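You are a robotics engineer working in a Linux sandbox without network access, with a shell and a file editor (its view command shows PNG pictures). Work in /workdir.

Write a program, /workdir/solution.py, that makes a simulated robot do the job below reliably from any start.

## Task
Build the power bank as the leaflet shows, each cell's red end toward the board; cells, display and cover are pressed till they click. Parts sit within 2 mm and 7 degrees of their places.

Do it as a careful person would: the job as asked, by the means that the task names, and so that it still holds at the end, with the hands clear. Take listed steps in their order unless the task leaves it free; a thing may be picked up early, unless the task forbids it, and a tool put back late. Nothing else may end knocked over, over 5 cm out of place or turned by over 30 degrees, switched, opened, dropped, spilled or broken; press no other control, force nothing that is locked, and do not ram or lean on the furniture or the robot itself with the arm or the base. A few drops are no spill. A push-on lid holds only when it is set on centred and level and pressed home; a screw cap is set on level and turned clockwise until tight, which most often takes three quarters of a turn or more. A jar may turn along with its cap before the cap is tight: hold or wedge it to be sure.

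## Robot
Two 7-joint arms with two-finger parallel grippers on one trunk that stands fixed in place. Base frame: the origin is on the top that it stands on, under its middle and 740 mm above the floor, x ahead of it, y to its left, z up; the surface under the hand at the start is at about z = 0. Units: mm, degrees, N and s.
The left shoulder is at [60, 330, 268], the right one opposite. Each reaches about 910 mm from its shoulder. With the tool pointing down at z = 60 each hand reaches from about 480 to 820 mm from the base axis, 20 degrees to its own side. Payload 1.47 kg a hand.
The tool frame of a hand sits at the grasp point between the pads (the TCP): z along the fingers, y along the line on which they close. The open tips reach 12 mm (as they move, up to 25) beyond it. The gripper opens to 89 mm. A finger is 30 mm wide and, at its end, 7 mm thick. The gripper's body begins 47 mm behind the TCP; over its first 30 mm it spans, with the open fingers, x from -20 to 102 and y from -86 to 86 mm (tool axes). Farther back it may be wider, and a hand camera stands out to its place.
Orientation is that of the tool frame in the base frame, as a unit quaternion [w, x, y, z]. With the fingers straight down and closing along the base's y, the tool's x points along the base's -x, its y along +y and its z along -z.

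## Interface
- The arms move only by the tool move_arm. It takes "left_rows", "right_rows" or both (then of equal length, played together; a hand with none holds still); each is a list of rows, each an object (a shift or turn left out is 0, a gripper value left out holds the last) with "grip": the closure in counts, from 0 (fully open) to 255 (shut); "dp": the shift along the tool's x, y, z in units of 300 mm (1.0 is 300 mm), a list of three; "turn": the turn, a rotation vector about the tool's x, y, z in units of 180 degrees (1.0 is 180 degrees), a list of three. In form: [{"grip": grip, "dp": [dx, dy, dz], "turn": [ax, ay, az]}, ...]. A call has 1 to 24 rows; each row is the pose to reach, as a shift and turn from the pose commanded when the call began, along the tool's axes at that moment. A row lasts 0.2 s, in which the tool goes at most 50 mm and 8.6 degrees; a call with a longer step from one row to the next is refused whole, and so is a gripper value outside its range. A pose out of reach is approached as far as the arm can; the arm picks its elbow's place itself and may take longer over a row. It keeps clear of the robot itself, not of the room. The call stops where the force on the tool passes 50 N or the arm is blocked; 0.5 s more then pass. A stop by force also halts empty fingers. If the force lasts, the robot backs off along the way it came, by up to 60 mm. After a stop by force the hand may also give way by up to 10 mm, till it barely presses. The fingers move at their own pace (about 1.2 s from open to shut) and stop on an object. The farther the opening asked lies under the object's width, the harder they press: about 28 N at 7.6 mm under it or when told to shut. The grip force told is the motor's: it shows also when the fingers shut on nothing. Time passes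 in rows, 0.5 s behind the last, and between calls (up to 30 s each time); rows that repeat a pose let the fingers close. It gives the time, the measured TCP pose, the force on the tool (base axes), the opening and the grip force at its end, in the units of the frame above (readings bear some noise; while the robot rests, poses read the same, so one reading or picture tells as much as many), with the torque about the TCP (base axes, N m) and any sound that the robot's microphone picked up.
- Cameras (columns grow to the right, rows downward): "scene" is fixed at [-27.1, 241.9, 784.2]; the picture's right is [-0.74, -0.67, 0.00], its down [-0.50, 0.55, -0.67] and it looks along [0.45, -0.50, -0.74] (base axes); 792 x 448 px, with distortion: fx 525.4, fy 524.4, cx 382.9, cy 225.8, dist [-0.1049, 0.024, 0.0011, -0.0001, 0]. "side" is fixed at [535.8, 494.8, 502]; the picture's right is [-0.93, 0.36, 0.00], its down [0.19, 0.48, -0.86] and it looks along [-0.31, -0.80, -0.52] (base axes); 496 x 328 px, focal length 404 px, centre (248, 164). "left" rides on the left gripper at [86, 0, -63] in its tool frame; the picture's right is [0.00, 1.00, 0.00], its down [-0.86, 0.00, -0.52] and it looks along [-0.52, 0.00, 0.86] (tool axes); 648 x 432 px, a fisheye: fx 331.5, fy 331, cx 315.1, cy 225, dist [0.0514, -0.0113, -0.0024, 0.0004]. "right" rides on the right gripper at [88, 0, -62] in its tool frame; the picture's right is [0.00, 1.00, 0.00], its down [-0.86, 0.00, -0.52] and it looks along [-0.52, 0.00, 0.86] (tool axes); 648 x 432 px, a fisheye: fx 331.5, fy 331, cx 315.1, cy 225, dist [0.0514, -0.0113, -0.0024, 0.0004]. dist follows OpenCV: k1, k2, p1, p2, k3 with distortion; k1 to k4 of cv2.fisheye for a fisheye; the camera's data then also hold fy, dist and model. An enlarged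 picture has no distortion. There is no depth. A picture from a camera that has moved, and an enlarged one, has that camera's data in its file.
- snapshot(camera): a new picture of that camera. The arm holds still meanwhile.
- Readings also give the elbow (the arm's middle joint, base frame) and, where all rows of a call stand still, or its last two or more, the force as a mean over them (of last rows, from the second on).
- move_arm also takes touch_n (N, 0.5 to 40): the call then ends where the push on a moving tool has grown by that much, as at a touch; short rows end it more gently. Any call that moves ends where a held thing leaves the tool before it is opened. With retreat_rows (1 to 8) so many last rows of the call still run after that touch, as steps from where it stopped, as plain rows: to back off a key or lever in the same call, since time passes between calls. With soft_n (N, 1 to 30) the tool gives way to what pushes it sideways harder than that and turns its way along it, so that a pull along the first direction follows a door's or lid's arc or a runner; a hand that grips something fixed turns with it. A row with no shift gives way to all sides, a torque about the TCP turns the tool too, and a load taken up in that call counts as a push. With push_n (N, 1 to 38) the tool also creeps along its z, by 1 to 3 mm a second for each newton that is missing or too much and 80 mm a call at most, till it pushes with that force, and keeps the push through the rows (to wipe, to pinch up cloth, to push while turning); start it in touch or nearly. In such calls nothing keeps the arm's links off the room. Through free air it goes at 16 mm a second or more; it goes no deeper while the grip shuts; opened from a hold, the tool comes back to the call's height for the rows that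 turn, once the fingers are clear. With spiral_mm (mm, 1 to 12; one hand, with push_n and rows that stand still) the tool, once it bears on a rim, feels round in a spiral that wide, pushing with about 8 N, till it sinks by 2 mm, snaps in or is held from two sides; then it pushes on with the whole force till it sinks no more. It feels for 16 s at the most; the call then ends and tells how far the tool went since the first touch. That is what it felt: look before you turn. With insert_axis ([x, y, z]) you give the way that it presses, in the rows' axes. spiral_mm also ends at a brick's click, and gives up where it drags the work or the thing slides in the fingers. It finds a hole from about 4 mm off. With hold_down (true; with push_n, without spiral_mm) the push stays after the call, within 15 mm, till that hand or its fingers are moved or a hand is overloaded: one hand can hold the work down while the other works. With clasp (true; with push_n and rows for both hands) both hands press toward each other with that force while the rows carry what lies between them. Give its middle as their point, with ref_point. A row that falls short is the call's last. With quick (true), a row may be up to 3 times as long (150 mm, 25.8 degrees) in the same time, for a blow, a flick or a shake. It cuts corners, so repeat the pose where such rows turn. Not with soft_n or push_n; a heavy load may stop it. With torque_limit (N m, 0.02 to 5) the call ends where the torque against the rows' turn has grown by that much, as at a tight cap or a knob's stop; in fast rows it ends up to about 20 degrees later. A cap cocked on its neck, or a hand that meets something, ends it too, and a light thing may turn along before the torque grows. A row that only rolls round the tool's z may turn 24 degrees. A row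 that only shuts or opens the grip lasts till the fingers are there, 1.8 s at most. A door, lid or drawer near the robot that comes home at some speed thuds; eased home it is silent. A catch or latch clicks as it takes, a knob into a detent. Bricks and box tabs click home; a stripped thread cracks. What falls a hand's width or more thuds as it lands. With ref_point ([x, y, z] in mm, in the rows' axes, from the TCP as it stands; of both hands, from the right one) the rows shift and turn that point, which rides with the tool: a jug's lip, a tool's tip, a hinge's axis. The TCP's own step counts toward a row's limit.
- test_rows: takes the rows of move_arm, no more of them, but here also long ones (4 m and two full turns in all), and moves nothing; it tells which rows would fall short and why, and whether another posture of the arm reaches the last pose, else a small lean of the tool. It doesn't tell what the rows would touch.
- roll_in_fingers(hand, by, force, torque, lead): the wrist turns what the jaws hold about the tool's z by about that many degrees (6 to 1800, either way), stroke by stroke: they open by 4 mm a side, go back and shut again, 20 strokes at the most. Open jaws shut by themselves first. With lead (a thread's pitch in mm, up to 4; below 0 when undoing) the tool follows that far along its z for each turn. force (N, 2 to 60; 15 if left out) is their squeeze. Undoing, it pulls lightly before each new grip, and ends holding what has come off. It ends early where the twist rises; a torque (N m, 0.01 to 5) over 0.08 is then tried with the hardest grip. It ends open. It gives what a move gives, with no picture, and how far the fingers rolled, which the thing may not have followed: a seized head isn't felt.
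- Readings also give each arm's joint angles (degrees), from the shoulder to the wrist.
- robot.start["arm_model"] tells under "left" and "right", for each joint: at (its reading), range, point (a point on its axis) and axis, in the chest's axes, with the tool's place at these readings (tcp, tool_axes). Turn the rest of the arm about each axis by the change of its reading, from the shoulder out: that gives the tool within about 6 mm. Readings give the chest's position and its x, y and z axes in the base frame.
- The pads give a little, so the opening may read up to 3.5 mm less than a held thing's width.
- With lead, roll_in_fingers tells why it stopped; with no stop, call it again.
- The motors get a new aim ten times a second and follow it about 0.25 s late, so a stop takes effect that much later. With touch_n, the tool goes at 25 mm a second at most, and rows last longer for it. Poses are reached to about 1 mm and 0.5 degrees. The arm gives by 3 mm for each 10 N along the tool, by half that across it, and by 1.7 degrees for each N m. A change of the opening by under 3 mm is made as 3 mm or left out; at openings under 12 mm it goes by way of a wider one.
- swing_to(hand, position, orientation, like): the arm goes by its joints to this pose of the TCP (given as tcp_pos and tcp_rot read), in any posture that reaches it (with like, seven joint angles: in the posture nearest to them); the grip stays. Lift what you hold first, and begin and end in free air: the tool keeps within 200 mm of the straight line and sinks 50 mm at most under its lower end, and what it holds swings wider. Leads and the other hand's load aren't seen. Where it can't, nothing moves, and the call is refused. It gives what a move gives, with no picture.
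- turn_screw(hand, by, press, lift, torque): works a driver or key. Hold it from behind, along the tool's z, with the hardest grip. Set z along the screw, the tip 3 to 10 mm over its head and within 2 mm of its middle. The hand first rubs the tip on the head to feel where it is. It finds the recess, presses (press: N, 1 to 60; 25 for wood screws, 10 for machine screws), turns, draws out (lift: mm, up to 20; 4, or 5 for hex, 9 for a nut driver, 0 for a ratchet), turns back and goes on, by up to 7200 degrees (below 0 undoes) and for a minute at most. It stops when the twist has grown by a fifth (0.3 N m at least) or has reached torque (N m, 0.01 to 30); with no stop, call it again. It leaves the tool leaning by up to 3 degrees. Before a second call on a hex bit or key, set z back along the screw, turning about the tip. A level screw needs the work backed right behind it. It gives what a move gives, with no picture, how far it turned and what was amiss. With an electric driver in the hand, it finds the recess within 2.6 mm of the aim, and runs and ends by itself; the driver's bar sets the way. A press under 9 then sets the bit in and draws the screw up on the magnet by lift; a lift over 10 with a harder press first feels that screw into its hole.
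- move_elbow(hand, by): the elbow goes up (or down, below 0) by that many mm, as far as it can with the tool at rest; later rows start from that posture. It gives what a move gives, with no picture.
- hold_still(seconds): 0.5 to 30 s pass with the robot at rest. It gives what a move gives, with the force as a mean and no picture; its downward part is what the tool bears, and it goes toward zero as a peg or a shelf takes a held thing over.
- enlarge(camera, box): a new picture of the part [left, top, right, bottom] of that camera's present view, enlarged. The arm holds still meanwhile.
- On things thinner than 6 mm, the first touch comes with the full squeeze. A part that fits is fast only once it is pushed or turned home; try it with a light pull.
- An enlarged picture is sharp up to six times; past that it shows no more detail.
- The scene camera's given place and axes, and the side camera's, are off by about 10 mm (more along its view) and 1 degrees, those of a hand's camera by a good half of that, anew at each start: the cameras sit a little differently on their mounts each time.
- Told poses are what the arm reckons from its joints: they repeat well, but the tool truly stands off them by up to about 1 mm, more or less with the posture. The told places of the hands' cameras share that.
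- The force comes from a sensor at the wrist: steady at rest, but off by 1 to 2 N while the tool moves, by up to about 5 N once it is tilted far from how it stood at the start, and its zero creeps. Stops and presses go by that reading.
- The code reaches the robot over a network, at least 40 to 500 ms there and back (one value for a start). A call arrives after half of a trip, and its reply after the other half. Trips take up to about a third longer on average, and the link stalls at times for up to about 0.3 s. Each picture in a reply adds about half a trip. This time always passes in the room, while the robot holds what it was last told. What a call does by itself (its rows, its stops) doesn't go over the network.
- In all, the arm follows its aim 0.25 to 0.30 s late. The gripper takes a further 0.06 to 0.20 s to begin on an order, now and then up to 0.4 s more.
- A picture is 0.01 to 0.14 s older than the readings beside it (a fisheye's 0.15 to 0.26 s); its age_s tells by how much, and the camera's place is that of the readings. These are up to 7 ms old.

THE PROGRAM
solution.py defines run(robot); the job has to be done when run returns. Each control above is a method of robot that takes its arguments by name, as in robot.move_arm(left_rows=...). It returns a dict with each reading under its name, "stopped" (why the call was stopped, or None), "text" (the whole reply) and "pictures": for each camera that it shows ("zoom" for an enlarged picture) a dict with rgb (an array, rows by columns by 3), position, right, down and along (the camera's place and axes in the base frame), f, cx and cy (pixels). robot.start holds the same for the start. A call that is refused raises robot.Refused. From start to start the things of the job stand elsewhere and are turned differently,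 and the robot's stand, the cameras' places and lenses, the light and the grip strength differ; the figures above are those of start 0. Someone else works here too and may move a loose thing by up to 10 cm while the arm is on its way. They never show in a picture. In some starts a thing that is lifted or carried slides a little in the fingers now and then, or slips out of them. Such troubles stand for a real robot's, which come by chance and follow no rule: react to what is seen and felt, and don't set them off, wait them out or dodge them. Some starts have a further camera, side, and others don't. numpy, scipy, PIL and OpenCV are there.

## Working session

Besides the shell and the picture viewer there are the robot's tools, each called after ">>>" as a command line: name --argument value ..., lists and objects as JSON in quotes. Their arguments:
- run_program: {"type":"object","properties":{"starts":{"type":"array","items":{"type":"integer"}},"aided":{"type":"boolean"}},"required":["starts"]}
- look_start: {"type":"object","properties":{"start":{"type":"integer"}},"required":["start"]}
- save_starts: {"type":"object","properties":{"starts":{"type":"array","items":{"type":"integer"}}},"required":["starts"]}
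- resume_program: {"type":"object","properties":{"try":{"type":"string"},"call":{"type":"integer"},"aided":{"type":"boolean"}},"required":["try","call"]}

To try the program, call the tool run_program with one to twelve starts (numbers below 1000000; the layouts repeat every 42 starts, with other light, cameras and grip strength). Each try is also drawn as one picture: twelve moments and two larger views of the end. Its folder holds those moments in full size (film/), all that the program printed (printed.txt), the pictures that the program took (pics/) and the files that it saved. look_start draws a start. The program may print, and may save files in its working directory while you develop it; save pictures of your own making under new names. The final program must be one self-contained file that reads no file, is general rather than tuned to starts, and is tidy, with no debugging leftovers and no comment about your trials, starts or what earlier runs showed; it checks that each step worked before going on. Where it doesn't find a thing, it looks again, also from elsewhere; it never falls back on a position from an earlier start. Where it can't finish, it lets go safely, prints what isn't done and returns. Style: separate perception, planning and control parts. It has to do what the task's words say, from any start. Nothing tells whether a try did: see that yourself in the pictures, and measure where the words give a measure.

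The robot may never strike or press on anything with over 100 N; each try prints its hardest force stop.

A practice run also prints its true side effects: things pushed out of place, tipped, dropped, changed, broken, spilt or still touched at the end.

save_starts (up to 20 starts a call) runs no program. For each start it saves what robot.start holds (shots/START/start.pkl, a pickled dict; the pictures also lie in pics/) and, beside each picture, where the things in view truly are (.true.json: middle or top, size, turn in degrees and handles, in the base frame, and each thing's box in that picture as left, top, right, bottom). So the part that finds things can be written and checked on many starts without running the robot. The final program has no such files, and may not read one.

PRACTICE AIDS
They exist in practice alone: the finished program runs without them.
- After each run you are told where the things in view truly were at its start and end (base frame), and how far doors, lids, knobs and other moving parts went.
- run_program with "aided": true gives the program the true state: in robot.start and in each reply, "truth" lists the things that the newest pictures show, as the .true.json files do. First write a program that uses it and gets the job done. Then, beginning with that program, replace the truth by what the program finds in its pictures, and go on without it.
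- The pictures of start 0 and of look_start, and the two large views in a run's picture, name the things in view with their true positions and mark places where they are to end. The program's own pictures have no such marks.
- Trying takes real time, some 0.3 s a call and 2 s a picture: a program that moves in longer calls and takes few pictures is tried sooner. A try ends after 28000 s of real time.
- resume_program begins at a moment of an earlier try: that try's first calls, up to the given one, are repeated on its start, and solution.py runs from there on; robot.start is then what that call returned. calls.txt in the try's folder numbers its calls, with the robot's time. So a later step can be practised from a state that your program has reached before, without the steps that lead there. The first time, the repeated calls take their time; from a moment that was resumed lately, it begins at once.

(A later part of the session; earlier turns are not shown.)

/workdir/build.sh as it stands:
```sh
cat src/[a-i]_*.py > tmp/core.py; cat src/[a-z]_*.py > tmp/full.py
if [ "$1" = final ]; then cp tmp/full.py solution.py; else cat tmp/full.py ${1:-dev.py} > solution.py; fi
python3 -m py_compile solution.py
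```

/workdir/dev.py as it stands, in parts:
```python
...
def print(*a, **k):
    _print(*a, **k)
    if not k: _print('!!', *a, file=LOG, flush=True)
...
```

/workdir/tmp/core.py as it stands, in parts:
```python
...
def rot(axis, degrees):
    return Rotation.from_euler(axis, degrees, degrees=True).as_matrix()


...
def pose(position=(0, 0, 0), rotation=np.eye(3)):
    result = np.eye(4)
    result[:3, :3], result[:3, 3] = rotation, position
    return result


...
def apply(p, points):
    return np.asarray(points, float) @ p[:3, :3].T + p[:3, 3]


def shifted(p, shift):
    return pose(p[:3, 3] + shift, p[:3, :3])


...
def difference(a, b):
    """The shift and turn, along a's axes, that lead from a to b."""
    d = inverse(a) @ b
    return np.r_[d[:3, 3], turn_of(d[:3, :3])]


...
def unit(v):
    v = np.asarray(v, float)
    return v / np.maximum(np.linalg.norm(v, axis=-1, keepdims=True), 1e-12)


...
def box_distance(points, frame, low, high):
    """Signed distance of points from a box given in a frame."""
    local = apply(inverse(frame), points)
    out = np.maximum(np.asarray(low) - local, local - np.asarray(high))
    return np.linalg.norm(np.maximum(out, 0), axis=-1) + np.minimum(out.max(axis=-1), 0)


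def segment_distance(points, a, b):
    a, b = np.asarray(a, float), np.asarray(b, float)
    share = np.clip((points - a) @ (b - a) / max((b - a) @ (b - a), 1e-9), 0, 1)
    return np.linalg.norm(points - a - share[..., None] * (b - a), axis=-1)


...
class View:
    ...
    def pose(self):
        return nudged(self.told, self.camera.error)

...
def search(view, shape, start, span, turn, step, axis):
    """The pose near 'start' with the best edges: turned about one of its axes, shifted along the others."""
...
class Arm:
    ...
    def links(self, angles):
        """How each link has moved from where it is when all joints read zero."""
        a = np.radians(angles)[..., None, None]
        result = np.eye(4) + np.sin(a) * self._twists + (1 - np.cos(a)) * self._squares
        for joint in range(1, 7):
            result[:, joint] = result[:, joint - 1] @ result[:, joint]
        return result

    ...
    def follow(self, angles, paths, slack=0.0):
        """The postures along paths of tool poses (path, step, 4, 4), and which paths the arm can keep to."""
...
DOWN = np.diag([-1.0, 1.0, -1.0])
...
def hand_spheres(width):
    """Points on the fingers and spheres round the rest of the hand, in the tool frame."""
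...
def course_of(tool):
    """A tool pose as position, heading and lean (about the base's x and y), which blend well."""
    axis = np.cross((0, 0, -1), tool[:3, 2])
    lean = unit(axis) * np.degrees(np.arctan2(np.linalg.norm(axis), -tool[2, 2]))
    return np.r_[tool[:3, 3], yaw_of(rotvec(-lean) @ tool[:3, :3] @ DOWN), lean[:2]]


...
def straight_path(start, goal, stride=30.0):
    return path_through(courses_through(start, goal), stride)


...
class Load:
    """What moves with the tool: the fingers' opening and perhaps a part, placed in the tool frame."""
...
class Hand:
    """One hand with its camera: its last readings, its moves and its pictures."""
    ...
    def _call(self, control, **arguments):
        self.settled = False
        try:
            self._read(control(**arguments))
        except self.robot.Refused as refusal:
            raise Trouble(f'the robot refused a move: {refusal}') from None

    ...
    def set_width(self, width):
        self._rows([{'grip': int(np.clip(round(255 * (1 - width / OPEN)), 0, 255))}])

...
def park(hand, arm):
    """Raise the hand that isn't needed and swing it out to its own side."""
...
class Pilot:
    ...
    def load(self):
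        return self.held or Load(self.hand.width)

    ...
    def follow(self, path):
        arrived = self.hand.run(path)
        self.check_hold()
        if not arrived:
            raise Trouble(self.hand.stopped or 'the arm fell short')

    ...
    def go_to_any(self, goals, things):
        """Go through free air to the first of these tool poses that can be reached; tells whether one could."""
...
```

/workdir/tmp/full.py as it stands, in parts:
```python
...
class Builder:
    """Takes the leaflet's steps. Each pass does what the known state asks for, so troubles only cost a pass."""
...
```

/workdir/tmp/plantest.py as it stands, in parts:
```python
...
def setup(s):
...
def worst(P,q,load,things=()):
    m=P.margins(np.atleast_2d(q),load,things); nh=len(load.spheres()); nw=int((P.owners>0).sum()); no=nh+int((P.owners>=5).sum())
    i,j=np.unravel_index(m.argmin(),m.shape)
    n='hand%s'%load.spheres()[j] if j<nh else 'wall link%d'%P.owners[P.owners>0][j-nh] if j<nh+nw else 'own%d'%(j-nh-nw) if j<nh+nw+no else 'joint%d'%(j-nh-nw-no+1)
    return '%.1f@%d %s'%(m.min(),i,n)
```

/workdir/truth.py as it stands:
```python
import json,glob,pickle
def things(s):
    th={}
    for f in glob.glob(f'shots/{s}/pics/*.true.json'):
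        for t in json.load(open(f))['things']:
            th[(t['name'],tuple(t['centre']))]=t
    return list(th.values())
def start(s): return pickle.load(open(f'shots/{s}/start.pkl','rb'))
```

```bash
cd /workdir && cat > tmp/dev_t.py <<'E'

import pickle, time
np.set_printoptions(precision=1, suppress=True, linewidth=200)
def run(robot):
    b = Builder(robot); hand, pilot, P = b.hand, b.pilot, b.planner
    park(b.spare, b.spare_arm)
    rng = np.random.default_rng(1); tests, moves = [], []
    _run = Hand.run
    def logged(self, path, **k):
        ok = True
        for first in range(0, len(path) - 1, 6):
            a0 = self.angles.copy(); part = path[first:first + 7]
            ok = _run(self, part, **k)
            moves.append(dict(a0=a0, path=part, a1=self.angles.copy(), end=self.pose, stopped=self.stopped))
            if not ok: return False
        a0 = self.angles.copy(); self._call(robot.hold_still, seconds=2.0)
        moves.append(dict(a0=a0, path=None, a1=self.angles.copy(), end=self.pose, stopped=self.stopped))
        return ok
    Hand.run = logged
    try:
        t0 = time.time()
        for i in range(400):
            if len(tests) >= 330: break
            bearing = rng.uniform(-40, 100); h = rng.uniform(0, 360); p = rng.choice([-50, -40, -30, -15, 0, 15, 30, 40, 50])
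            R = rot('z', h) @ DOWN @ rot('y', p) @ rot('x', rng.choice([0, 0, 15, -15]))
            u = rot('z', bearing) @ (1, 0, 0); base = np.r_[P.arm.shoulder[:2], 0]
            if -R[:, 2] @ u < -0.1: continue
            S = pose(base + 230 * u + (0, 0, 90), R)
            try:
                if not pilot.go_to_any([S], ()): continue
            except Trouble as t:
                print(i, t); continue
            for w in (29, 72):
                hand.set_width(w)
                for z in (rng.uniform(24, 32),) + ((rng.uniform(50, 90),) if rng.random() < 0.5 else ()):
                    goals = [pose(base + r * u + (0, 0, z), R) for r in np.linspace(230, 69, 24)]
                    steps = [difference(hand.pose, g) for g in goals]
                    r = robot.test_rows(right_rows=[{'dp': (s[:3] / 300).tolist(), 'turn': (s[3:] / 180).tolist()} for s in steps])
                    tests.append(dict(goals=goals, angles=hand.angles.copy(), start=hand.pose, w=hand.width, text=r['text']))
    finally:
        pickle.dump((tests, moves), open('data.pkl', 'wb')); print(len(tests), len(moves))
E
sh build.sh tmp/dev_t.py
```

```text
(no output)
```

>>> resume_program --try "runs/024_start7" --call 2

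```text
start 7: the program ran to its end; ended at 1679 s after 1117 calls; force stops 0; side effects: none; picture: runs/026_start7/film.png
truly, at the start (base frame, mm): power bank case middle [325.0, -150.0, 10.0], turned -89.0 degrees; charger board middle [249.0, 72.0, 14.0], turned -116.0 degrees; purple cell middle [233.0, -421.0, 9.0], turned -168.0 degrees; purple cell middle [109.0, -225.0, 9.0], turned 32.0 degrees; purple cell middle [430.0, -270.0, 12.0], turned -50.0 degrees; purple cell middle [197.0, -90.0, 9.0], turned 156.0 degrees; charge display middle [316.0, 40.0, 14.0], turned -116.0 degrees; power bank cover middle [417.0, -148.0, 10.0], turned -89.0 degrees; power bank leaflet middle [578.0, -109.0, 133.0], turned -90.0 degrees; black work mat middle [367.0, -149.0, 2.0], turned -89.0 degrees; small parts mat middle [280.0, 58.0, 5.0], turned -116.0 degrees; cell mat middle [349.0, -323.0, 4.0], turned -90.0 degrees; scrap tray middle [349.0, 213.0, 11.0], turned -90.0 degrees; orange phone leaflet middle [583.0, 398.0, 133.0], turned -90.0 degrees
truly, at the end (base frame, mm): power bank case middle [325.0, -150.0, 10.0], turned -89.0 degrees; charger board middle [249.0, 72.0, 14.0], turned -116.0 degrees; purple cell middle [233.0, -421.0, 9.0], turned -168.0 degrees; purple cell middle [109.0, -225.0, 9.0], turned 32.0 degrees; purple cell middle [430.0, -270.0, 12.0], turned -50.0 degrees; purple cell middle [197.0, -90.0, 9.0], turned 156.0 degrees; charge display middle [316.0, 40.0, 14.0], turned -116.0 degrees; power bank cover middle [417.0, -148.0, 10.0], turned -89.0 degrees; black work mat middle [367.0, -149.0, 2.0], turned -89.0 degrees; cell mat middle [349.0, -323.0, 4.0], turned -90.0 degrees; small parts mat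 middle [280.0, 58.0, 5.0], turned -116.0 degrees; power bank leaflet middle [578.0, -109.0, 133.0], turned -90.0 degrees; phone cover middle [319.0, 398.0, 29.0], turned -90.0 degrees; orange phone leaflet middle [583.0, 398.0, 133.0], turned -90.0 degrees; scrap tray middle [349.0, 213.0, 11.0], turned -90.0 degrees
174 stopped in row 6 (right hand): the arm was blocked (forearm on something outside); the commanded pose is now the measured one
330 565
```

```bash
cd /workdir && cat > tmp/t10.py <<'E'
import sys,re,pickle,collections; sys.path.insert(0,'tmp')
from plantest import *
tests,moves=pickle.load(open('runs/026_start7/data.pkl','rb'))
d,P,T=setup(7)
print(collections.Counter(re.sub(r'[\d.]+','N',re.sub(r'row [\d, ]+\(','(',t['text']))[:150] for t in tests).most_common(12))
print(tests[0]['text'])
rest=[m for m in moves if m['path'] is None]
dr=np.array([m['a1']-m['a0'] for m in rest]); 
for m in sorted(rest,key=lambda m:-np.abs(m['a1']-m['a0']).max())[:10]: print('rest',m['a0'],m['a1']-m['a0'])
out=[]
for m in moves:
    if m['path'] is None or m['stopped']: continue
    post,k=P.arm.follow(m['a0'],m['path'][None]); out.append((np.abs(m['a1']-post[0,-1]).max(),m['a0'],m['a1'],m['a1']-post[0,-1],len(m['path'])))
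e=np.array([o[0] for o in out]); print(len(e),np.percentile(e,[25,50,75,90,97,100]))
for o in sorted(out,key=lambda o:-o[0])[:25]: print(o[1].round(),o[2].round(),o[3],o[4])
E
OMP_NUM_THREADS=1 python3 tmp/t10.py
```

```text
[("right hand would fall short: (row N: the arm would meet the robot's body; short by N mm and N degrees; no clear posture reaches the last pose from her", 310), ('right hand would fall short: (row N: joint N, N at its end (N is at the shoulder); short by N mm and N degrees; no clear posture reaches the last pose', 11), ('right hand would fall short: (row N: joint N at its end (N is at the shoulder); short by N mm and N degrees; no clear posture reaches the last pose fr', 9)]
right hand would fall short: row 13, 14, 15, 16, 17, 18, 19, 20, 21, 22, 23, 24 (row 13: the arm would meet the robot's body; short by 5.0 mm and 0.0 degrees; no clear posture reaches the last pose from here)
rest [ -6.7 -35.5  -6.9 174.1  24.2  46.   22.2] [ 0.1  0.1  0.3 -0.1 -0.1 -0.1  0.4]
rest [ 20.6 -33.   21.2 170.3  -3.3  47.  -62.8] [ 0.   0.3  0.1 -0.2 -0.1  0.1  0. ]
rest [-79.6 -43.5  78.7 153.7  21.5  66.4 -35.2] [ 0.2 -0.2 -0.1  0.2  0.1 -0.1  0. ]
rest [-53.1 -60.1  69.3 158.1  55.5  84.   74.1] [-0.1  0.1 -0.1  0.2  0.   0.1 -0.2]
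rest [   3.7  -37.8    5.2  174.3    4.4   43.4 -130.4] [ 0.  -0.2  0.1  0.   0.   0.1  0.2]
rest [  15.3    2.6  -18.1  146.8   28.3   76.8 -162.3] [ 0.1  0.1  0.1 -0.2  0.   0.   0.2]
rest [ 14.1 -37.9  10.6 174.9 -11.9  43.4   8.5] [ 0.1  0.2  0.2 -0.2  0.   0.1  0.2]
rest [ 28.8  -2.5  16.8 143.1   0.7  39.4  -0.3] [ 0.  -0.1  0.   0.2  0.1 -0.1 -0.1]
rest [  10.9  -28.8   -7.4  167.8   11.4   49.8 -132.3] [-0.1  0.1  0.1  0.   0.   0.1  0.2]
rest [ -3.1  -4.3   5.2 155.1 -37.   71.7 -22.6] [ 0.1  0.   0.1  0.  -0.1  0.   0.2]
453 [ 0.3  0.5  0.8  1.3  3.2 26.6]
[  -3.   22.   71.  140.  -36.   90. -168.] [ -36.   11.  101.  146.  -26.   76. -141.] [-20.4  26.6  19.6  -1.4 -21.6   6.8  21.1] 7
[-21. -48.  37. 176.  33.  47. 120.] [-14. -45.  35. 177.  13.  42. 164.] [ 11.5   7.6 -17.2   1.2 -21.   -5.   14.7] 5
[-34. -48.  40. 174.  54.  60.  61.] [-21. -48.  37. 176.  33.  47. 120.] [ 16.2  12.8 -19.6   2.2 -20.5 -12.8  14.3] 7
[-10. -17.  65. 150.   8.  67. -21.] [-52.  -9.  98. 140.  -2.  67.  20.] [-17.3 -17.7  16.7   0.3  16.1  -2.6 -14.7] 7
[-27. -37.  66. 156.  47.  52. 167.] [-68. -37.  83. 145.  27.  74. 160.] [ -4.2 -14.2   3.6  -0.8  11.7   4.7 -11.5] 7
[-21. -90.  77. 159.  62.  93.  85.] [-16. -69.  70. 165.  53.  74.  47.] [  5.   12.4  -3.8   1.7  -6.6 -10.6   6.2] 7
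[-38. -46.  48. 172.  25.  48. 154.] [-35. -45.  44. 174.  21.  46. 170.] [ 4.6  3.5 -6.8  0.6 -7.4 -2.1  4.7] 3
[-16. -69.  70. 165.  53.  74.  47.] [-10. -53.  57. 170.  40.  60.   9.] [ 4.6  6.1 -5.4  0.7 -6.7 -4.7  4.7] 7
[-41. -51.  50. 170.  52.  63.  64.] [-34. -48.  40. 174.  54.  60.  61.] [ 4.6  3.  -5.2  0.7 -3.3 -3.6  2.2] 2
[-22.   8.  18. 141. -24.  81.  -0.] [-18. -14.  30. 158.  -3.  75.  39.] [-3.9 -0.9  3.9  0.2  0.8 -0.  -1.1] 7
[ -5. -12.   4. 156. -25.  66.   3.] [-11. -16.   7. 157. -10.  62.  27.] [-3.7  0.2  3.6 -0.2  1.  -0.  -1.2] 7
[-35. -45.  45. 174.  21.  46. 170.] [-24. -41.  43. 170.  20.  48. 141.] [-2.3 -1.4  3.3 -0.1  3.1  0.5 -2. ] 7
[-41.  -2.  40. 150.  30.  74. -10.] [-40. -10.  43. 154.  36.  72. -53.] [-3.3 -0.6  3.1  0.1  0.9  0.5 -0.9] 7
[ 18.  -5.  24. 147. -14.  63. 122.] [ 24. -12.  12. 154.  -3.  44.  74.] [ 3.1  0.4 -3.3 -0.3 -1.5  0.3  1.4] 7
[  3.  -3.  43. 143.   3.  39.  -2.] [  8. -20.  40. 158.   9.  39. -46.] [-3.1 -0.7  3.2  0.1  2.3 -0.1 -2.4] 7
[-10. -53.  57. 170.  40.  60.   9.] [ -3. -46.  41. 173.  28.  52. -30.] [ 2.5  1.2 -2.8  0.3 -3.  -1.2  2.8] 7
[-82.  10. 133. 148. -15.  60.  28.] [-82.   6. 132. 145. -13.  60.  64.] [ 3.   0.5 -2.9  0.1 -0.7  0.1  0.3] 7
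[-14. -13.  74. 148.   7.  74.  10.] [ -8.  10.  76. 141. -11.  77.   4.] [ 2.1 -2.7 -2.5  0.2  2.3 -0.7 -2.4] 6
[  2. -16.  33. 157.  14.  38.  75.] [ -7. -18.  43. 156.  20.  39. 111.] [-2.5 -0.5  2.5 -0.3  1.6  0.7 -1.2] 7
[-66. -35.  76. 148.  38.  74. 152.] [-122.  -36.  110.  132.   18.   90.  139.] [ 1.9 -2.5 -1.9 -0.1  1.6  0.7 -2. ] 6
[  7.   5.  40. 138.  -4.  72.  56.] [  3.  16.  34. 125. -10.  78.  84.] [-2.   0.2  2.5  0.  -0.8  0.1  1.1] 7
[ 20. -13.  12. 156.   6.  40. -63.] [ 21. -33.  21. 170.  -3.  47. -63.] [-1.8 -0.7  2.4  0.4  1.7 -0.4 -0.8] 7
[ -12.   -8.   50.  156.   43.   75. -160.] [ -16.  -13.   56.  156.   46.   76. -119.] [-2.3 -0.7  2.2 -0.2  0.5  0.7 -0.3] 7
[-82.   6. 132. 145. -13.  60.  64.] [-100.  -22.  132.  126.   25.   86.   21.] [-2.2  0.9  2.2  0.2 -0.7 -0.6  0.9] 7
[  3.  -4.  42. 143.   4.  39.  -3.] [ -0. -35.  23. 171.  36.  42. -14.] [-1.7 -0.8  2.1  0.   1.4  0.9 -0.6] 7
```

```bash
cd /workdir && cat > tmp/t11.py <<'E'
import sys,re,pickle,collections; sys.path.insert(0,'tmp')
from plantest import *
tests,moves=pickle.load(open('runs/026_start7/data.pkl','rb'))
d,P,T=setup(7); B=[]
for t in tests:
    m=re.search(r"\(row (\d+): the arm would meet the robot's body; short by ([\d.]+) mm and ([\d.]+) deg",t['text'])
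    if not m or int(m[1])<2: continue
    k=int(m[1])-1; g=t['goals']; u=unit(g[0][:3,3]-g[1][:3,3]); b=shifted(g[k],u*float(m[2]))
    path=np.r_[straight_path(t['start'],g[0],12),straight_path(g[0],b,7)]
    post,_=P.arm.follow(t['angles'],path[None]); B.append(dict(tool=b,w=t['w'],q=post[0,-1],short=float(m[2]),none='no clear posture' in t['text']))
if __name__=='__main__':
  for b in B[:70]:
    S=hand_spheres(b['w']); p=apply(b['tool'],S[:,:3]); r=np.linalg.norm(p[:,:2]-P.arm.shoulder[:2],axis=1)-S[:,3]; i=r.argmin()
    print('r%.0f z%.0f w%.0f'%(np.linalg.norm(b['tool'][:2,3]-P.arm.shoulder[:2]),b['tool'][2,3],b['w']),'bear%.0f'%P.bearing(b['tool'][:3,3]),'min r %.0f'%r[i],S[i],'z%.0f'%p[i,2],b['q'].round(),worst(P,b['q'],Load(b['w'])))
E
OMP_NUM_THREADS=1 python3 tmp/t11.py
```

```text
r151 z28 w29 bear6 min r 83 [  0.  -49.7 -45.5  18. ] z63 [ 24. -18.  28. 179. -32.  47. -26.] -2.1@0 hand[15.  21.4 24.7  0. ]
r138 z66 w29 bear6 min r 70 [  0.  -49.7 -45.5  18. ] z101 [ 37. -37.  25. 181. -17.  61. -38.] -7.8@0 wall link3
r165 z26 w72 bear6 min r 81 [  0.  -65.8 -59.9  18. ] z72 [ 20. -15.  28. 177. -38.  46. -25.] 0.4@0 joint4
r152 z80 w72 bear6 min r 69 [  0.  -65.8 -59.9  18. ] z126 [ 34. -38.  24. 179. -19.  63. -41.] -9.4@0 wall link3
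r102 z32 w28 bear-1 min r 74 [-15.  -14.2  24.7   0. ] z20 [  1.  -5.   9. 167.  -5.  61.  14.] -1.6@0 hand[ 15.  -21.2  24.7   0. ]
r91 z28 w72 bear-1 min r 73 [-15.  -36.   17.8   0. ] z18 [  1.  -6.   9. 169.  -4.  60.  14.] -4.2@0 hand[ 15.  -43.   17.8   0. ]
r102 z56 w72 bear-1 min r 83 [-15.  -36.   17.8   0. ] z46 [  2. -12.   9. 166.  -4.  68.  12.] 10.6@0 joint4
r104 z31 w29 bear47 min r 71 [-15.  -27.4  13.7   0. ] z29 [ 37. -37.  22. 183.  15.  54. -57.] -11.9@0 wall link3
r111 z71 w29 bear47 min r 78 [-15.  -27.4  13.7   0. ] z69 [ 36. -47.  20. 179.  13.  68. -58.] -42.2@0 wall link3
r116 z28 w72 bear47 min r 71 [-15.  -43.2  17.8   0. ] z26 [ 35. -31.  22. 181.  14.  51. -57.] -4.8@0 hand[15.  43.2 17.8  0. ]
r120 z76 w72 bear47 min r 75 [-15.  -43.2  17.8   0. ] z74 [ 35. -44.  20. 177.  12.  67. -58.] -34.0@0 wall link3
r213 z29 w29 bear65 min r 95 [ 94.   0. -81.  22.] z108 [  8. -39.  61. 175.  71.  52. 131.] -1.1@0 hand[ 15.  -21.6  24.7   0. ]
r213 z26 w72 bear65 min r 95 [ 94.   0. -81.  22.] z104 [  7. -37.  62. 175.  72.  50. 130.] -4.1@0 hand[ 15.  -42.8  18.    0. ]
r108 z30 w29 bear-2 min r 65 [ 94.   0. -81.  22.] z150 [-63. -35.  90. 165.  29.  67. 160.] -3.6@0 hand[-15.   21.4  24.7   0. ]
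r109 z26 w72 bear-2 min r 66 [ 94.   0. -81.  22.] z147 [-65. -35.  92. 165.  29.  66. 160.] -6.4@0 hand[-15.   42.8  18.    0. ]
r109 z76 w72 bear-2 min r 66 [ 94.   0. -81.  22.] z196 [-51. -44.  75. 164.  26.  79. 157.] -2.1@0 own43
r133 z28 w29 bear73 min r 76 [  0.  -49.8 -45.6  18. ] z57 [ -19.   -2.   46.  169.   35.   61. -172.] -1.3@0 joint7
r144 z27 w72 bear73 min r 78 [  0.  -65.8 -59.9  18. ] z66 [ -18.   -0.   46.  168.   36.   60. -171.] 0.2@0 joint7
r193 z25 w29 bear76 min r 131 [ 94.   0. -81.  22.] z140 [-27. -69.  87. 164.  78. 103. 151.] -8.8@0 hand[-15.  -21.4  24.7   0. ]
r174 z63 w29 bear76 min r 112 [ 94.   0. -81.  22.] z177 [-23. -71.  75. 167.  69. 108. 152.] 10.0@0 joint4
r194 z30 w72 bear76 min r 132 [ 94.   0. -81.  22.] z144 [-27. -69.  86. 164.  77. 104. 151.] -3.7@0 hand[-15.  -43.   17.8   0. ]
r167 z66 w72 bear76 min r 105 [ 94.   0. -81.  22.] z181 [-22. -71.  73. 168.  67. 108. 151.] 9.0@0 joint4
r99 z31 w28 bear61 min r 71 [-15.   14.2  24.7   0. ] z22 [-10. -25.  77. 167.  28.  66. -21.] 1.2@0 hand[15.  21.2 24.7  0. ]
r99 z30 w71 bear61 min r 80 [-15.   35.6  18.1   0. ] z26 [-10. -25.  77. 167.  28.  65. -20.] 5.8@0 hand[15.  42.6 18.1  0. ]
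r101 z72 w71 bear61 min r 81 [-15.   35.6  18.1   0. ] z68 [  1. -36.  65. 166.  28.  79. -24.] 11.4@0 joint4
r115 z30 w29 bear-4 min r 80 [15.  21.4 24.7  0. ] z26 [-67. -81. 102. 154.  52.  98. 115.] -44.0@0 wall link2
r110 z25 w72 bear-4 min r 73 [15.  43.  17.8  0. ] z25 [-67. -81. 104. 155.  53.  97. 115.] -46.0@0 wall link2
r122 z67 w72 bear-4 min r 84 [15.  43.  17.8  0. ] z67 [-67. -82.  95. 153.  45. 101. 113.] -43.6@0 wall link2
r138 z31 w29 bear53 min r 80 [  0.   49.7 -45.5  18. ] z55 [-55. -33.  73. 173.  60.  78. -20.] -2.6@0 hand[15.  21.4 24.7  0. ]
r150 z27 w72 bear53 min r 83 [  0.   65.5 -59.6  18. ] z58 [-57. -31.  77. 171.  62.  76. -19.] -5.7@0 hand[15.  42.8 18.   0. ]
r144 z65 w72 bear53 min r 78 [  0.   65.5 -59.6  18. ] z96 [-46. -42.  61. 172.  56.  88. -15.] 4.8@0 joint4
r99 z30 w29 bear66 min r 70 [-15.   21.4  24.7   0. ] z16 [ 27. -70.  78. 179.  61.  84.  -5.] -19.1@0 own45
r107 z25 w72 bear66 min r 76 [-15.   43.   17.8   0. ] z23 [ 23. -68.  81. 178.  62.  81.  -7.] -13.2@0 own45
r110 z59 w72 bear66 min r 79 [-15.   43.   17.8   0. ] z57 [ 24. -75.  71. 176.  53.  89.  -7.] -2.0@0 own45
r104 z26 w29 bear-21 min r 73 [-15.  -21.6  24.7   0. ] z8 [-49. -44.  78. 176.  38.  61. -27.] -7.8@0 hand[ 15.  -21.6  24.7   0. ]
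r110 z28 w72 bear-21 min r 74 [-15.  -43.2  17.8   0. ] z11 [-51. -44.  79. 175.  37.  61. -27.] -5.0@0 hand[ 15.  -43.2  17.8   0. ]
r125 z89 w72 bear-21 min r 88 [-15.  -43.2  17.8   0. ] z72 [-48. -58.  65. 170.  29.  78. -33.] 6.5@0 joint4
r138 z25 w28 bear16 min r 85 [  0.   49.5 -45.4  18. ] z80 [-23. -69.  86. 175.  63.  75.  65.] -8.4@0 hand[-15.  -21.2  24.7   0. ]
r146 z26 w72 bear16 min r 82 [  0.   65.7 -59.8  18. ] z98 [-26. -68.  86. 173.  62.  74.  64.] -7.0@0 hand[-15.  -43.   17.8   0. ]
r139 z59 w72 bear16 min r 75 [  0.   65.7 -59.8  18. ] z131 [-21. -75.  76. 174.  54.  83.  64.] 3.2@0 joint4
r104 z28 w28 bear13 min r 73 [-15.   21.2  24.7   0. ] z24 [-90. -31. 105. 158.  31.  75. -25.] -15.2@0 hand[ 94.   0. -81.  22.]
r100 z26 w72 bear13 min r 76 [-15.   36.   17.8   0. ] z26 [-89. -31. 105. 159.  32.  74. -25.] -16.9@0 hand[ 94.   0. -81.  22.]
r124 z24 w29 bear22 min r 79 [  0.   49.8 -45.6  18. ] z81 [-31. -65.  72. 181.  68.  79.  74.] -23.2@0 own45
r114 z90 w29 bear22 min r 70 [  0.   49.8 -45.6  18. ] z147 [-30. -82.  51. 179.  47.  98.  76.] -1.9@0 joint4
r125 z26 w72 bear22 min r 73 [  0.   65.8 -59.9  18. ] z101 [-31. -66.  72. 181.  67.  80.  74.] -22.1@0 own45
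r143 z27 w29 bear45 min r 81 [  0.  -49.8 -45.6  18. ] z76 [ -19.  -24.   36.  178.   50.   58. -143.] -7.3@0 hand[-15.   21.6  24.7   0. ]
r160 z24 w72 bear45 min r 84 [  0.  -65.5 -59.6  18. ] z89 [ -19.  -20.   38.  175.   51.   55. -141.] -9.1@0 hand[-15.   42.8  18.    0. ]
r143 z65 w72 bear45 min r 67 [  0.  -65.5 -59.6  18. ] z129 [ -17.  -39.   30.  178.   44.   72. -138.] -0.5@0 joint4
r131 z29 w28 bear39 min r 75 [  0.   49.5 -45.4  18. ] z78 [ 16. -84.  98. 173.  64.  86.  71.] -5.3@0 hand[-15.  -21.2  24.7   0. ]
r138 z30 w72 bear39 min r 70 [  0.   65.5 -59.6  18. ] z94 [ 13. -85.  98. 171.  64.  85.  70.] -3.5@0 hand[-15.  -42.8  18.    0. ]
r180 z25 w29 bear7 min r 122 [ 94.   0. -81.  22.] z106 [   6.  -35.    5.  187.    6.   28. -131.] -10.0@0 joint4
r181 z29 w72 bear7 min r 117 [  0.  -65.7 -59.8  18. ] z89 [   5.  -36.    5.  187.    6.   30. -131.] -9.7@0 joint4
r144 z29 w29 bear25 min r 78 [ 94.   0. -81.  22.] z144 [-31. -58.  91. 164.  48.  72. 145.] -5.2@0 hand[-15.   21.4  24.7   0. ]
r125 z82 w29 bear25 min r 60 [ 94.   0. -81.  22.] z197 [-19. -66.  75. 167.  39.  86. 144.] -1.3@0 own43
r144 z30 w72 bear25 min r 78 [ 94.   0. -81.  22.] z145 [-31. -58.  91. 164.  48.  73. 145.] -2.9@0 hand[-15.   43.2  17.8   0. ]
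r230 z26 w29 bear66 min r 162 [ 94.   0. -81.  22.] z129 [-17. -64.  86. 160.  72.  81. 163.] -2.7@0 hand[-15.  -21.4  24.7   0. ]
r230 z28 w72 bear66 min r 162 [ 94.   0. -81.  22.] z131 [-17. -64.  85. 160.  71.  81. 163.] 6.1@0 hand[-15.  -43.   17.8   0. ]
r193 z67 w72 bear66 min r 127 [ 94.   0. -81.  22.] z170 [ -6. -69.  71. 166.  62.  88. 165.] 6.4@0 joint7
r136 z28 w29 bear77 min r 89 [  0.  -49.8 -45.6  18. ] z73 [  53.  -40.   20.  186.   32.   49. -157.] -43.7@0 wall link3
r137 z26 w72 bear77 min r 85 [  0.  -65.5 -59.6  18. ] z84 [  54.  -39.   20.  185.   33.   47. -158.] -37.0@0 wall link3
r119 z88 w72 bear77 min r 69 [  0.  -65.5 -59.6  18. ] z145 [  51.  -69.   13.  184.   21.   78. -153.] -134.5@0 wall link3
r98 z24 w29 bear51 min r 66 [-15.   21.6  24.7   0. ] z15 [ 16.  -7.  24. 169.  10.  58.   0.] -5.3@0 hand[15.  21.6 24.7  0. ]
r112 z56 w29 bear51 min r 80 [-15.   21.6  24.7   0. ] z46 [ 17. -14.  24. 166.  12.  67.  -0.] 10.9@0 joint4
r109 z32 w72 bear51 min r 79 [-15.   35.8  18.    0. ] z28 [ 17.  -8.  25. 167.  10.  60.   1.] 7.3@0 hand[15.  42.8 18.   0. ]
r113 z65 w72 bear51 min r 83 [-15.   35.8  18.    0. ] z61 [ 18. -16.  24. 166.  12.  70.  -1.] 11.3@0 joint4
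r136 z25 w29 bear-32 min r 82 [  0.  -49.8 -45.6  18. ] z54 [  2.   1.  11. 168. -33.  60.  -8.] -18.6@0 hand[ 94.   0. -81.  22.]
r135 z61 w29 bear-32 min r 82 [  0.  -49.8 -45.6  18. ] z90 [  4. -11.  11. 169. -27.  68. -15.] 8.1@0 joint4
r142 z29 w72 bear-32 min r 81 [  0.  -52.8 -30.   17. ] z48 [  1.   0.  10. 167. -33.  61.  -9.] -14.5@0 hand[ 94.   0. -81.  22.]
r129 z30 w29 bear-3 min r 83 [  0.   49.7 -45.5  18. ] z85 [-15. -28.   4. 179.  12.  49.  55.] -3.5@0 hand[ 15.  -21.4  24.7   0. ]
r118 z82 w29 bear-3 min r 72 [  0.   49.7 -45.5  18. ] z137 [-16. -47.   3. 178.   9.  70.  57.] -1.3@0 joint4
```

```bash
cd /workdir && cat > tmp/t12.py <<'E'
import sys; sys.path.insert(0,'tmp')
from t11 import *
def own(q,w=72):
    L=P.arm.links(np.array([q],float))[0]; c=np.array([apply(L[o],p) for o,p in zip(P.owners,P.centres)])
    S=hand_spheres(w); c=np.r_[c,apply(L[6]@P.arm.tool,S[:,:3])]; r=np.r_[P.radii,S[:,3]]; o=np.r_[P.owners,np.full(len(S),7)]
    D=np.linalg.norm(c[:,None]-c,axis=-1)-r[:,None]-r
    res={}
    for a,b in ((0,3),(0,4),(1,4),(0,5),(1,5),(2,5),(0,7),(1,7),(2,7),(3,7)):
        res[a,b]=D[np.ix_(o==a,o==b)].min()
    x,y,z=c.T
    stand=np.min([np.maximum(np.hypot(x, y) - 62, z - 80),box_distance(c, np.eye(4), (-92, -36, 72), (92, 36, 122)),segment_distance(c, (0, 0, 110), (-170, 0, 820)) - 28],axis=0)-r
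    res['st']=stand.min(); res['stl']=o[stand.argmin()]
    return res
if __name__=='__main__':
    out=[]
    for m in moves:
        if m['path'] is None: continue
        post,k=P.arm.follow(m['a0'],m['path'][None]); out.append((np.abs(m['a1']-post[0,-1]).max(),m['a1'],post[0,-1],m['stopped']))
    print(list(own(out[0][1])))
    f=lambda q:np.array(list(own(q).values())).round().astype(int)
    for o in sorted(out,key=lambda o:-o[0])[:11]: print('%4.1f'%o[0],o[1].round(),f(o[1]),f(o[2]),bool(o[3]))
    print('start6',f([32,-49,33,178,18,39,-136]),f([25,-53,43.6,176.6,31.7,42.5,-145.7]))
    A=np.array([f(o[1]) for o in out if o[0]<2.2]); print(np.sort(A,axis=0)[:8])
E
OMP_NUM_THREADS=1 python3 tmp/t12.py
```

```text
[(0, 3), (0, 4), (1, 4), (0, 5), (1, 5), (2, 5), (0, 7), (1, 7), (2, 7), (3, 7), 'st', 'stl']
26.6 [ -36.   11.  101.  146.  -26.   76. -141.] [192 187  73 219 149 247 119  73 275 194  70   7] [189 182  69 212 143 245 119  74 276 200  69   7] False
21.0 [-14. -45.  35. 177.  13.  42. 164.] [110  48  18  62  37 204  64  95 293 206 164   1] [113  41   4  68  25 206  64  82 292 206 122   2] False
20.5 [-21. -48.  37. 176.  33.  47. 120.] [112  41  20  68  40 206  91  91 291 206 154   2] [118  41   2  79  31 208  91  73 288 205  73   2] False
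17.7 [-52.  -9.  98. 140.  -2.  67.  20.] [204 210  90 249 173 257 210 165 322 201 159   7] [204 211  91 251 175 257 210 166 321 199 160   7] False
14.2 [-68. -37.  83. 145.  27.  74. 160.] [196 188  76 225 154 249 133  79 269 198 123   2] [194 189  74 221 151 248 133  80 275 200 185   2] False
12.4 [-16. -69.  70. 165.  53.  74.  47.] [142  82  22 124  63 220  97  83 287 200  75   3] [146  88  24 133  70 223  98  82 280 194  46   3] False
10.5 [-65.  28. 123. 156. -27.  66. -76.] [168 153  60 173 119 234 123  99 303 200  41   7] [162 145  56 162 111 231 118 102 302 201  36   7] True
 7.4 [-35. -45.  44. 174.  21.  46. 170.] [119  59  19  80  42 209  64  82 295 206 118   2] [120  58  14  83  39 209  64  78 294 206  94   2] False
 6.7 [-10. -53.  57. 170.  40.  60.   9.] [130  68  21 102  51 214 120  86 292 205 137   3] [132  68  18 105  50 215 120  81 289 204 113   3] False
 5.2 [-34. -48.  40. 174.  54.  60.  61.] [119  41  20  80  47 209  95  83 288 205 115   2] [120  43  15  83  45 210  95  79 287 204  93   2] False
 3.9 [-18. -14.  30. 158.  -3.  75.  39.] [161 144  80 161 133 230  64 101 287 196 166   1] [161 144  85 161 138 231  64 105 287 196 164   1] False
start6 [107  40  17  57  35 203 114  96 293 205 103   7] [111  39  10  65  30 205 115  90 293 206 102   7]
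[[114  43  18  71  45 206  31  30 191 148   2   1]
 [115  53  19  74  48 207  49  41 210 156   4   1]
 [116  54  19  76  50 208  56  43 223 173   5   1]
 [117  55  22  76  51 208  63  48 224 173   6   1]
 [117  56  24  76  51 208  65  48 226 175   7   1]
 [117  56  24  77  51 208  66  50 231 176   7   1]
 [118  57  25  78  53 208  68  50 232 177  10   1]
 [118  57  25  78  56 208  68  52 232 177  11   1]]
```

```bash
cd /workdir && cat > tmp/t13.py <<'E'
import sys; sys.path.insert(0,'tmp')
from t12 import *
out=[]
for i,m in enumerate(moves):
    if m['path'] is None: continue
    post,k=P.arm.follow(m['a0'],m['path'][None]); e=np.abs(m['a1']-post[0,-1]).max()
    if (e>4 and min(own(q)[1,4] for q in post[0])>24) or m['stopped']:
        print(i,m['stopped']); 
        for t,q in zip(m['path'],post[0]): print('  ',course_of(t),q,worst(P,q,Load(72)))
        print('   real',course_of(m['end']),m['a1'],worst(P,m['a1'],Load(72)))
    out.append((np.abs(post[0,:,6]).max(),e))
print(np.array(sorted(out)[-14:]).T)
E
OMP_NUM_THREADS=1 python3 tmp/t13.py
```

```text
24 None
   [ 305.1 -145.8   90.2   14.5    1.3    1.8] [-26.5 -36.6  66.  156.5  46.8  52.  166.2] 4.8@0 joint7
   [ 330.  -150.    90.2    8.     0.     0. ] [-33.1 -35.1  70.3 153.9  45.4  49.5 171.8] -0.8@0 joint7
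   [ 324.3 -176.7   90.2    8.    -2.6    5.5] [-37.3 -33.9  69.4 152.7  39.7  55.  171. ] -0.0@0 joint7
   [ 318.6 -203.3   90.1    8.    -5.1   10.9] [-42.4 -31.9  69.7 151.3  33.9  59.6 170.4] 0.6@0 joint7
   [ 312.9 -230.    90.1    8.    -7.7   16.4] [-48.4 -29.4  71.4 149.6  28.   63.5 170.1] 0.9@0 joint7
   [ 307.1 -256.6   90.1    8.   -10.3   21.9] [-55.5 -26.4  74.6 147.9  21.8  66.7 170.4] 0.6@0 joint7
   [ 301.4 -283.3   90.1    8.   -12.8   27.3] [-64.2 -23.   79.7 146.   15.3  69.7 171.2] -0.2@0 joint7
   real [ 302.  -283.2   90.2    8.2  -12.8   27. ] [-68.4 -37.2  83.3 145.2  27.   74.4 159.7] 11.3@0 joint7
318 None
   [ 223.4 -167.    89.5   84.3  -51.1   -5.7] [  -3.1   22.4   71.3  139.8  -35.8   89.7 -168.2] 2.8@0 joint7
   [ 221.3 -165.5   89.5   77.7  -49.2   -4.9] [  -5.4   19.3   72.9  141.   -33.8   86.8 -164.1] 6.9@0 joint7
   [ 219.2 -164.    89.5   71.2  -47.2   -4.1] [  -8.    15.8   75.   142.2  -31.4   83.8 -160.4] 10.6@0 joint7
   [ 217.1 -162.4   89.6   64.6  -45.3   -3.3] [ -11.3   11.8   77.6  143.5  -28.4   80.6 -157.2] 13.8@0 joint7
   [ 215.1 -160.9   89.6   58.   -43.4   -2.5] [ -15.9    6.4   81.7  144.9  -24.1   77.  -155.3] 15.7@0 joint7
   [ 213.  -159.4   89.6   51.4  -41.4   -1.7] [ -17.9  -13.4   83.5  147.    -7.5   69.5 -165.3] 5.7@0 joint7
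   [ 210.9 -157.9   89.6   44.8  -39.5   -0.9] [ -16.   -15.4   81.4  147.9   -4.3   69.4 -161.8] 9.2@0 joint7
   real [ 211.3 -158.1   90.4   44.7  -39.5   -0.8] [ -36.4   11.2  101.   146.5  -25.9   76.2 -140.7] 30.3@0 joint7
320 stopped in row 6 (right hand): the arm was blocked (forearm on something outside); the commanded pose is now the measured one
   [ 198.4 -148.8   89.7    5.3  -27.9    3.8] [ -55.7   23.   116.6  151.8  -28.6   71.4 -100.2] 12.9@0 wall link3
   [ 196.3 -147.3   89.8   -1.3  -26.     4.6] [-58.2  24.5 118.4 152.8 -28.6  70.3 -94.1] 3.5@0 wall link3
   [ 194.2 -145.7   89.8   -7.9  -24.     5.4] [-60.7  25.8 120.  153.8 -28.4  69.1 -88.1] -5.6@0 wall link3
   [ 192.1 -144.2   89.8  -14.5  -22.1    6.2] [-63.1  27.  121.5 154.7 -28.1  67.8 -82.2] -14.4@0 wall link3
   [ 190.  -142.7   89.8  -21.1  -20.2    7. ] [-65.4  28.2 122.9 155.8 -27.8  66.5 -76.5] -23.0@0 wall link3
   [ 188.  -141.2   89.8  -27.6  -18.2    7.8] [-67.7  29.3 124.2 156.8 -27.3  65.2 -70.9] -31.2@0 wall link3
   [ 185.9 -139.7   89.8  -34.2  -16.3    8.6] [-69.9  30.4 125.4 157.8 -26.8  63.8 -65.3] -39.2@0 wall link3
   real [ 189.7 -141.4   89.1  -21.9  -20.1    7.1] [-65.2  27.8 122.8 155.7 -27.4  66.1 -75.8] -21.0@0 wall link3
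346 None
   [ 214.3 -159.4   89.3 -114.4  -27.4   12.4] [-10.5 -17.   64.7 150.    7.8  67.3 -21.3] 27.0@0 joint4
   [ 225.9 -158.5   89.4 -121.2  -27.4   12.4] [-14.5 -15.3  67.  148.5   5.8  66.9 -14.3] 28.5@0 joint4
   [ 237.4 -157.5   89.4 -128.   -27.4   12.4] [-18.7 -13.2  69.7 147.1   3.5  66.6  -7. ] 29.9@0 joint4
   [ 249.  -156.6   89.5 -134.8  -27.4   12.4] [-23.2 -10.8  72.7 145.5   0.9  66.5   0.8] 31.5@0 joint4
   [ 260.6 -155.6   89.6 -141.6  -27.4   12.4] [-28.2  -7.5  76.2 143.9  -2.6  66.5   9.3] 33.1@0 joint4
   [ 272.1 -154.7   89.7 -148.4  -27.4   12.4] [-34.   -2.1  80.8 142.1  -8.2  67.   19.8] 34.9@0 joint4
   [ 283.7 -153.8   89.7 -155.2  -27.4   12.4] [-35.    8.5  81.2 139.9 -18.3  69.5  34.6] 37.1@0 joint4
   real [ 283.6 -152.8   90.5 -155.2  -27.7   12.4] [-52.3  -9.2  97.9 140.2  -2.2  66.9  19.9] 36.8@0 joint4
[[168.  168.2 168.2 168.2 168.9 169.2 169.4 169.6 170.1 170.3 170.4 170.5 170.7 171.8]
 [  0.7   0.2  26.6   0.3   0.6   0.5   0.3   0.5   0.4   2.1   3.3   0.4   0.2  14.2]]
```

```bash
cd /workdir && cat > tmp/t14.py <<'E'
import sys; sys.path.insert(0,'tmp')
from t12 import *
import matplotlib; matplotlib.use('Agg')
E
cat > tmp/t14.py <<'E'
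import sys; sys.path.insert(0,'tmp')
from t12 import *
rows=[]
for b in B:
    o=own(b['q'],b['w']); S=hand_spheres(b['w']); p=apply(b['tool'],S[:,:3]); r=np.linalg.norm(p[:,:2]-P.arm.shoulder[:2],axis=1)
    b.update(r=r,z=p[:,2],S=S,o=o,ok=o[1,4]>23 and b['q'][3]<178 and o['st']>15 and abs(b['q'][6])<168 and b['short']<6.9)
G=[b for b in B if b['ok']]; print(len(G),len(B))
Z=np.array([0,15,30,50,80,110,150,200])
def grp(S): return np.where(S[:,3]==0,0,np.where(S[:,3]==17,1,np.where(S[:,3]==18,2,np.where(S[:,3]==22,3,4))))
def gap(b,x): return b['r']-b['S'][:,3]-np.r_[0,x[8:]][grp(b['S'])]-np.interp(b['z'],Z,x[:8])
x0=np.r_[66,70,76,81,80,75,68,62,0,0,0,0.]
def res(x): 
    e=np.array([gap(b,x).min() for b in G]); return np.r_[np.where(e>0,e,0.5*e),0.05*(x-x0)]
x=least_squares(res,x0,loss='soft_l1').x; print(x)
e=np.array([gap(b,x).min() for b in G]); print(np.percentile(e,[0,5,25,50,75,90,95,100]))
for b in sorted(G,key=lambda b:gap(b,x).min()):
    g=gap(b,x); i=g.argmin()
    if abs(g[i])>3: print('%.1f'%g[i],b['S'][i],'z%.0f r%.0f'%(b['z'][i],b['r'][i]),'bear%.0f'%P.bearing(apply(b['tool'],b['S'][i,:3])),b['q'].round(),np.array(list(b['o'].values())).round().astype(int))
print('fingers'); 
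for b in sorted(G,key=lambda b:b['z'][gap(b,x).argmin()]):
    g=gap(b,x); i=g.argmin()
    if b['S'][i,3]==0: print('z%.0f r%.0f b%.0f;'%(b['z'][i],b['r'][i],P.bearing(apply(b['tool'],b['S'][i,:3]))),end=' ')
E
OMP_NUM_THREADS=1 python3 tmp/t14.py
```

```text
66 305
[66.  62.8 82.4 83.6 84.3 64.3 81.4 70.2 -6.8 -2.  -8.8  0. ]
[-15.7  -8.1  -4.1  -1.    0.4   1.8   2.4   4. ]
-15.7 [-15.  -35.8  18.    0. ] z58 r68 bear97 [ 48. -23.  40. 169.   7.  72.   1.] [132  91  40 106  71 215  18  63 278 199  61   7]
-11.5 [15.  49.   6.8  0. ] z28 r69 bear66 [  -6.   23.   75.  161.  -37.   75. -155.] [154 135  35 142  84 227  14  54 255 195  24   5]
-9.1 [-15.   48.8   7.    0. ] z80 r75 bear64 [ 12.  -5.  19. 162.  21.  73.  20.] [149 112  81 139 124 224  27  94 286 199 109   7]
-8.1 [-15.   27.6  13.7   0. ] z25 r68 bear63 [ 24. -11.   8. 173.  20.  57.   7.] [121  63  62  84  85 210  18 100 288 205 138   7]
-8.1 [  0.   49.8 -45.6  18. ] z66 r92 bear58 [ 26. -16.  11. 177.  38.  56.  15.] [111  35  47  65  65 205  24  95 285 205 106   7]
-7.9 [-15.   48.8   7.    0. ] z40 r75 bear64 [ 12.   6.  19. 162.  20.  63.  20.] [150 115  82 139 126 225  28 122 297 203 111   7]
-7.6 [-15.   27.6  13.7   0. ] z26 r70 bear59 [ 53. -24.  18. 178.  14.  56.  -2.] [108  44  36  59  52 204  15  86 283 205  92   7]
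-7.0 [-15.  -27.4  13.7   0. ] z33 r76 bear44 [ 29. -16.  21. 173.   1.  56. -34.] [121  76  48  85  72 210  23 105 289 205 118   7]
-6.8 [15.  43.  17.8  0. ] z64 r77 bear55 [ -29.   20.  101.  159.  -31.   82. -162.] [157 139  37 154  89 229  27  15 232 190  45   7]
-6.3 [  0.   65.7 -59.8  18. ] z72 r94 bear53 [ 28. -12.  12. 174.  41.  54.  15.] [117  44  52  76  73 208  27 107 289 206  86   7]
-6.1 [15.  35.8 18.   0. ] z19 r62 bear41 [-42. -48. 105. 160.  35.  74. 147.] [156 116  36 143  87 228  11  51 261 199  62   2]
-5.7 [-15.   27.6  13.7   0. ] z39 r77 bear73 [ 11.   2.  18. 164.  19.  64.  19.] [144 104  76 128 115 221  27 110 292 203 132   7]
-5.4 [15.  43.  17.8  0. ] z93 r70 bear63 [  9. -58.  78. 163.  31.  85. 109.] [148 105  27 137  72 224  21  48 265 192  73   7]
-5.4 [-15.   14.6  24.7   0. ] z22 r67 bear53 [ 43.  -9.  43. 169.   1.  59.   9.] [131  93  36 103  65 215  11  89 290 204  41   7]
-4.6 [  0.   49.8 -45.6  18. ] z86 r92 bear58 [ 26. -24.  10. 177.  36.  63.  18.] [110  35  47  63  64 205  25  80 280 204 105   7]
-4.6 [-15.   49.    6.8   0. ] z35 r78 bear31 [  8.  -8.  16. 168.  20.  59.   7.] [133  86  68 108  99 216  26 107 292 205 148   7]
-4.3 [  0.   65.7 -59.8  18. ] z84 r94 bear47 [ 20.  -7.  17. 170.  33.  57.  28.] [128  68  60  97  87 213  27 113 292 205 103   7]
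-3.7 [-15.   35.8  18.    0. ] z34 r79 bear41 [ 44. -10.  42. 170.   2.  60.   8.] [130  90  34 101  64 214  17  86 289 204  42   7]
-3.5 [ 94.   0. -81.  22.] z151 r91 bear82 [ -8. -48.  93. 163.  42.  78. 156.] [149 100  26 137  70 224  19  46 248 197  51   7]
-3.4 [-15.  -21.4  24.7   0. ] z51 r80 bear39 [ 30. -23.  20. 171.   2.  64. -36.] [126  85  56  95  83 213  31 102 284 202 117   7]
-3.2 [-15.   49.2   6.8   0. ] z27 r76 bear42 [ 53. -22.  18. 178.  14.  55.  -2.] [108  44  35  59  52 204  18  89 284 205  90   7]
-3.2 [ 94.   0. -81.  22.] z146 r90 bear-29 [-14. -13.   3. 171.   4.  56. 157.] [127  84  75  96 102 213  18 100 288 205 163   1]
-3.2 [15.  49.2  6.8  0. ] z29 r78 bear12 [  5. -20.  14. 176. -11.  51. 162.] [112  66  45  67  63 205  27 105 289 205 157   1]
-3.1 [  0.  -49.7 -45.5  18. ] z69 r97 bear36 [ 50. -12.  19. 176. -35.  52. -35.] [114  77  41  70  60 206  29 105 290 205  77   5]
3.5 [-15.   42.8  18.    0. ] z83 r86 bear-3 [  2.  -6. -16. 158.  12.  77.   9.] [161 138 109 161 183 230  38 127 281 196 157   1]
4.0 [15.  42.8 18.   0. ] z86 r84 bear-0 [-86. -48.  91. 154.  27.  86. 124.] [171 147  49 176 113 236  36  35 258 191 127   2]
fingers
z19 r62 b41; z21 r72 b31; z22 r72 b9; z22 r67 b53; z25 r68 b63; z26 r78 b-14; z26 r79 b22; z26 r70 b59; z26 r76 b-10; z27 r76 b42; z28 r79 b32; z28 r69 b66; z29 r78 b12; z30 r81 b-5; z30 r84 b-16; z30 r83 b12; z31 r81 b5; z32 r81 b4; z33 r76 b44; z33 r86 b-4; z34 r85 b9; z34 r79 b41; z35 r78 b31; z38 r84 b-0; z39 r77 b73; z40 r75 b64; z46 r83 b22; z48 r85 b-16; z51 r80 b39; z54 r84 b5; z54 r82 b-29; z56 r86 b-4; z58 r68 b97; z62 r81 b27; z64 r77 b55; z64 r82 b28; z65 r83 b18; z65 r84 b17; z66 r82 b16; z68 r81 b38; z68 r84 b-1; z68 r85 b6; z72 r84 b14; z80 r75 b64; z83 r86 b-3; z86 r84 b-0; z93 r70 b63; 
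```

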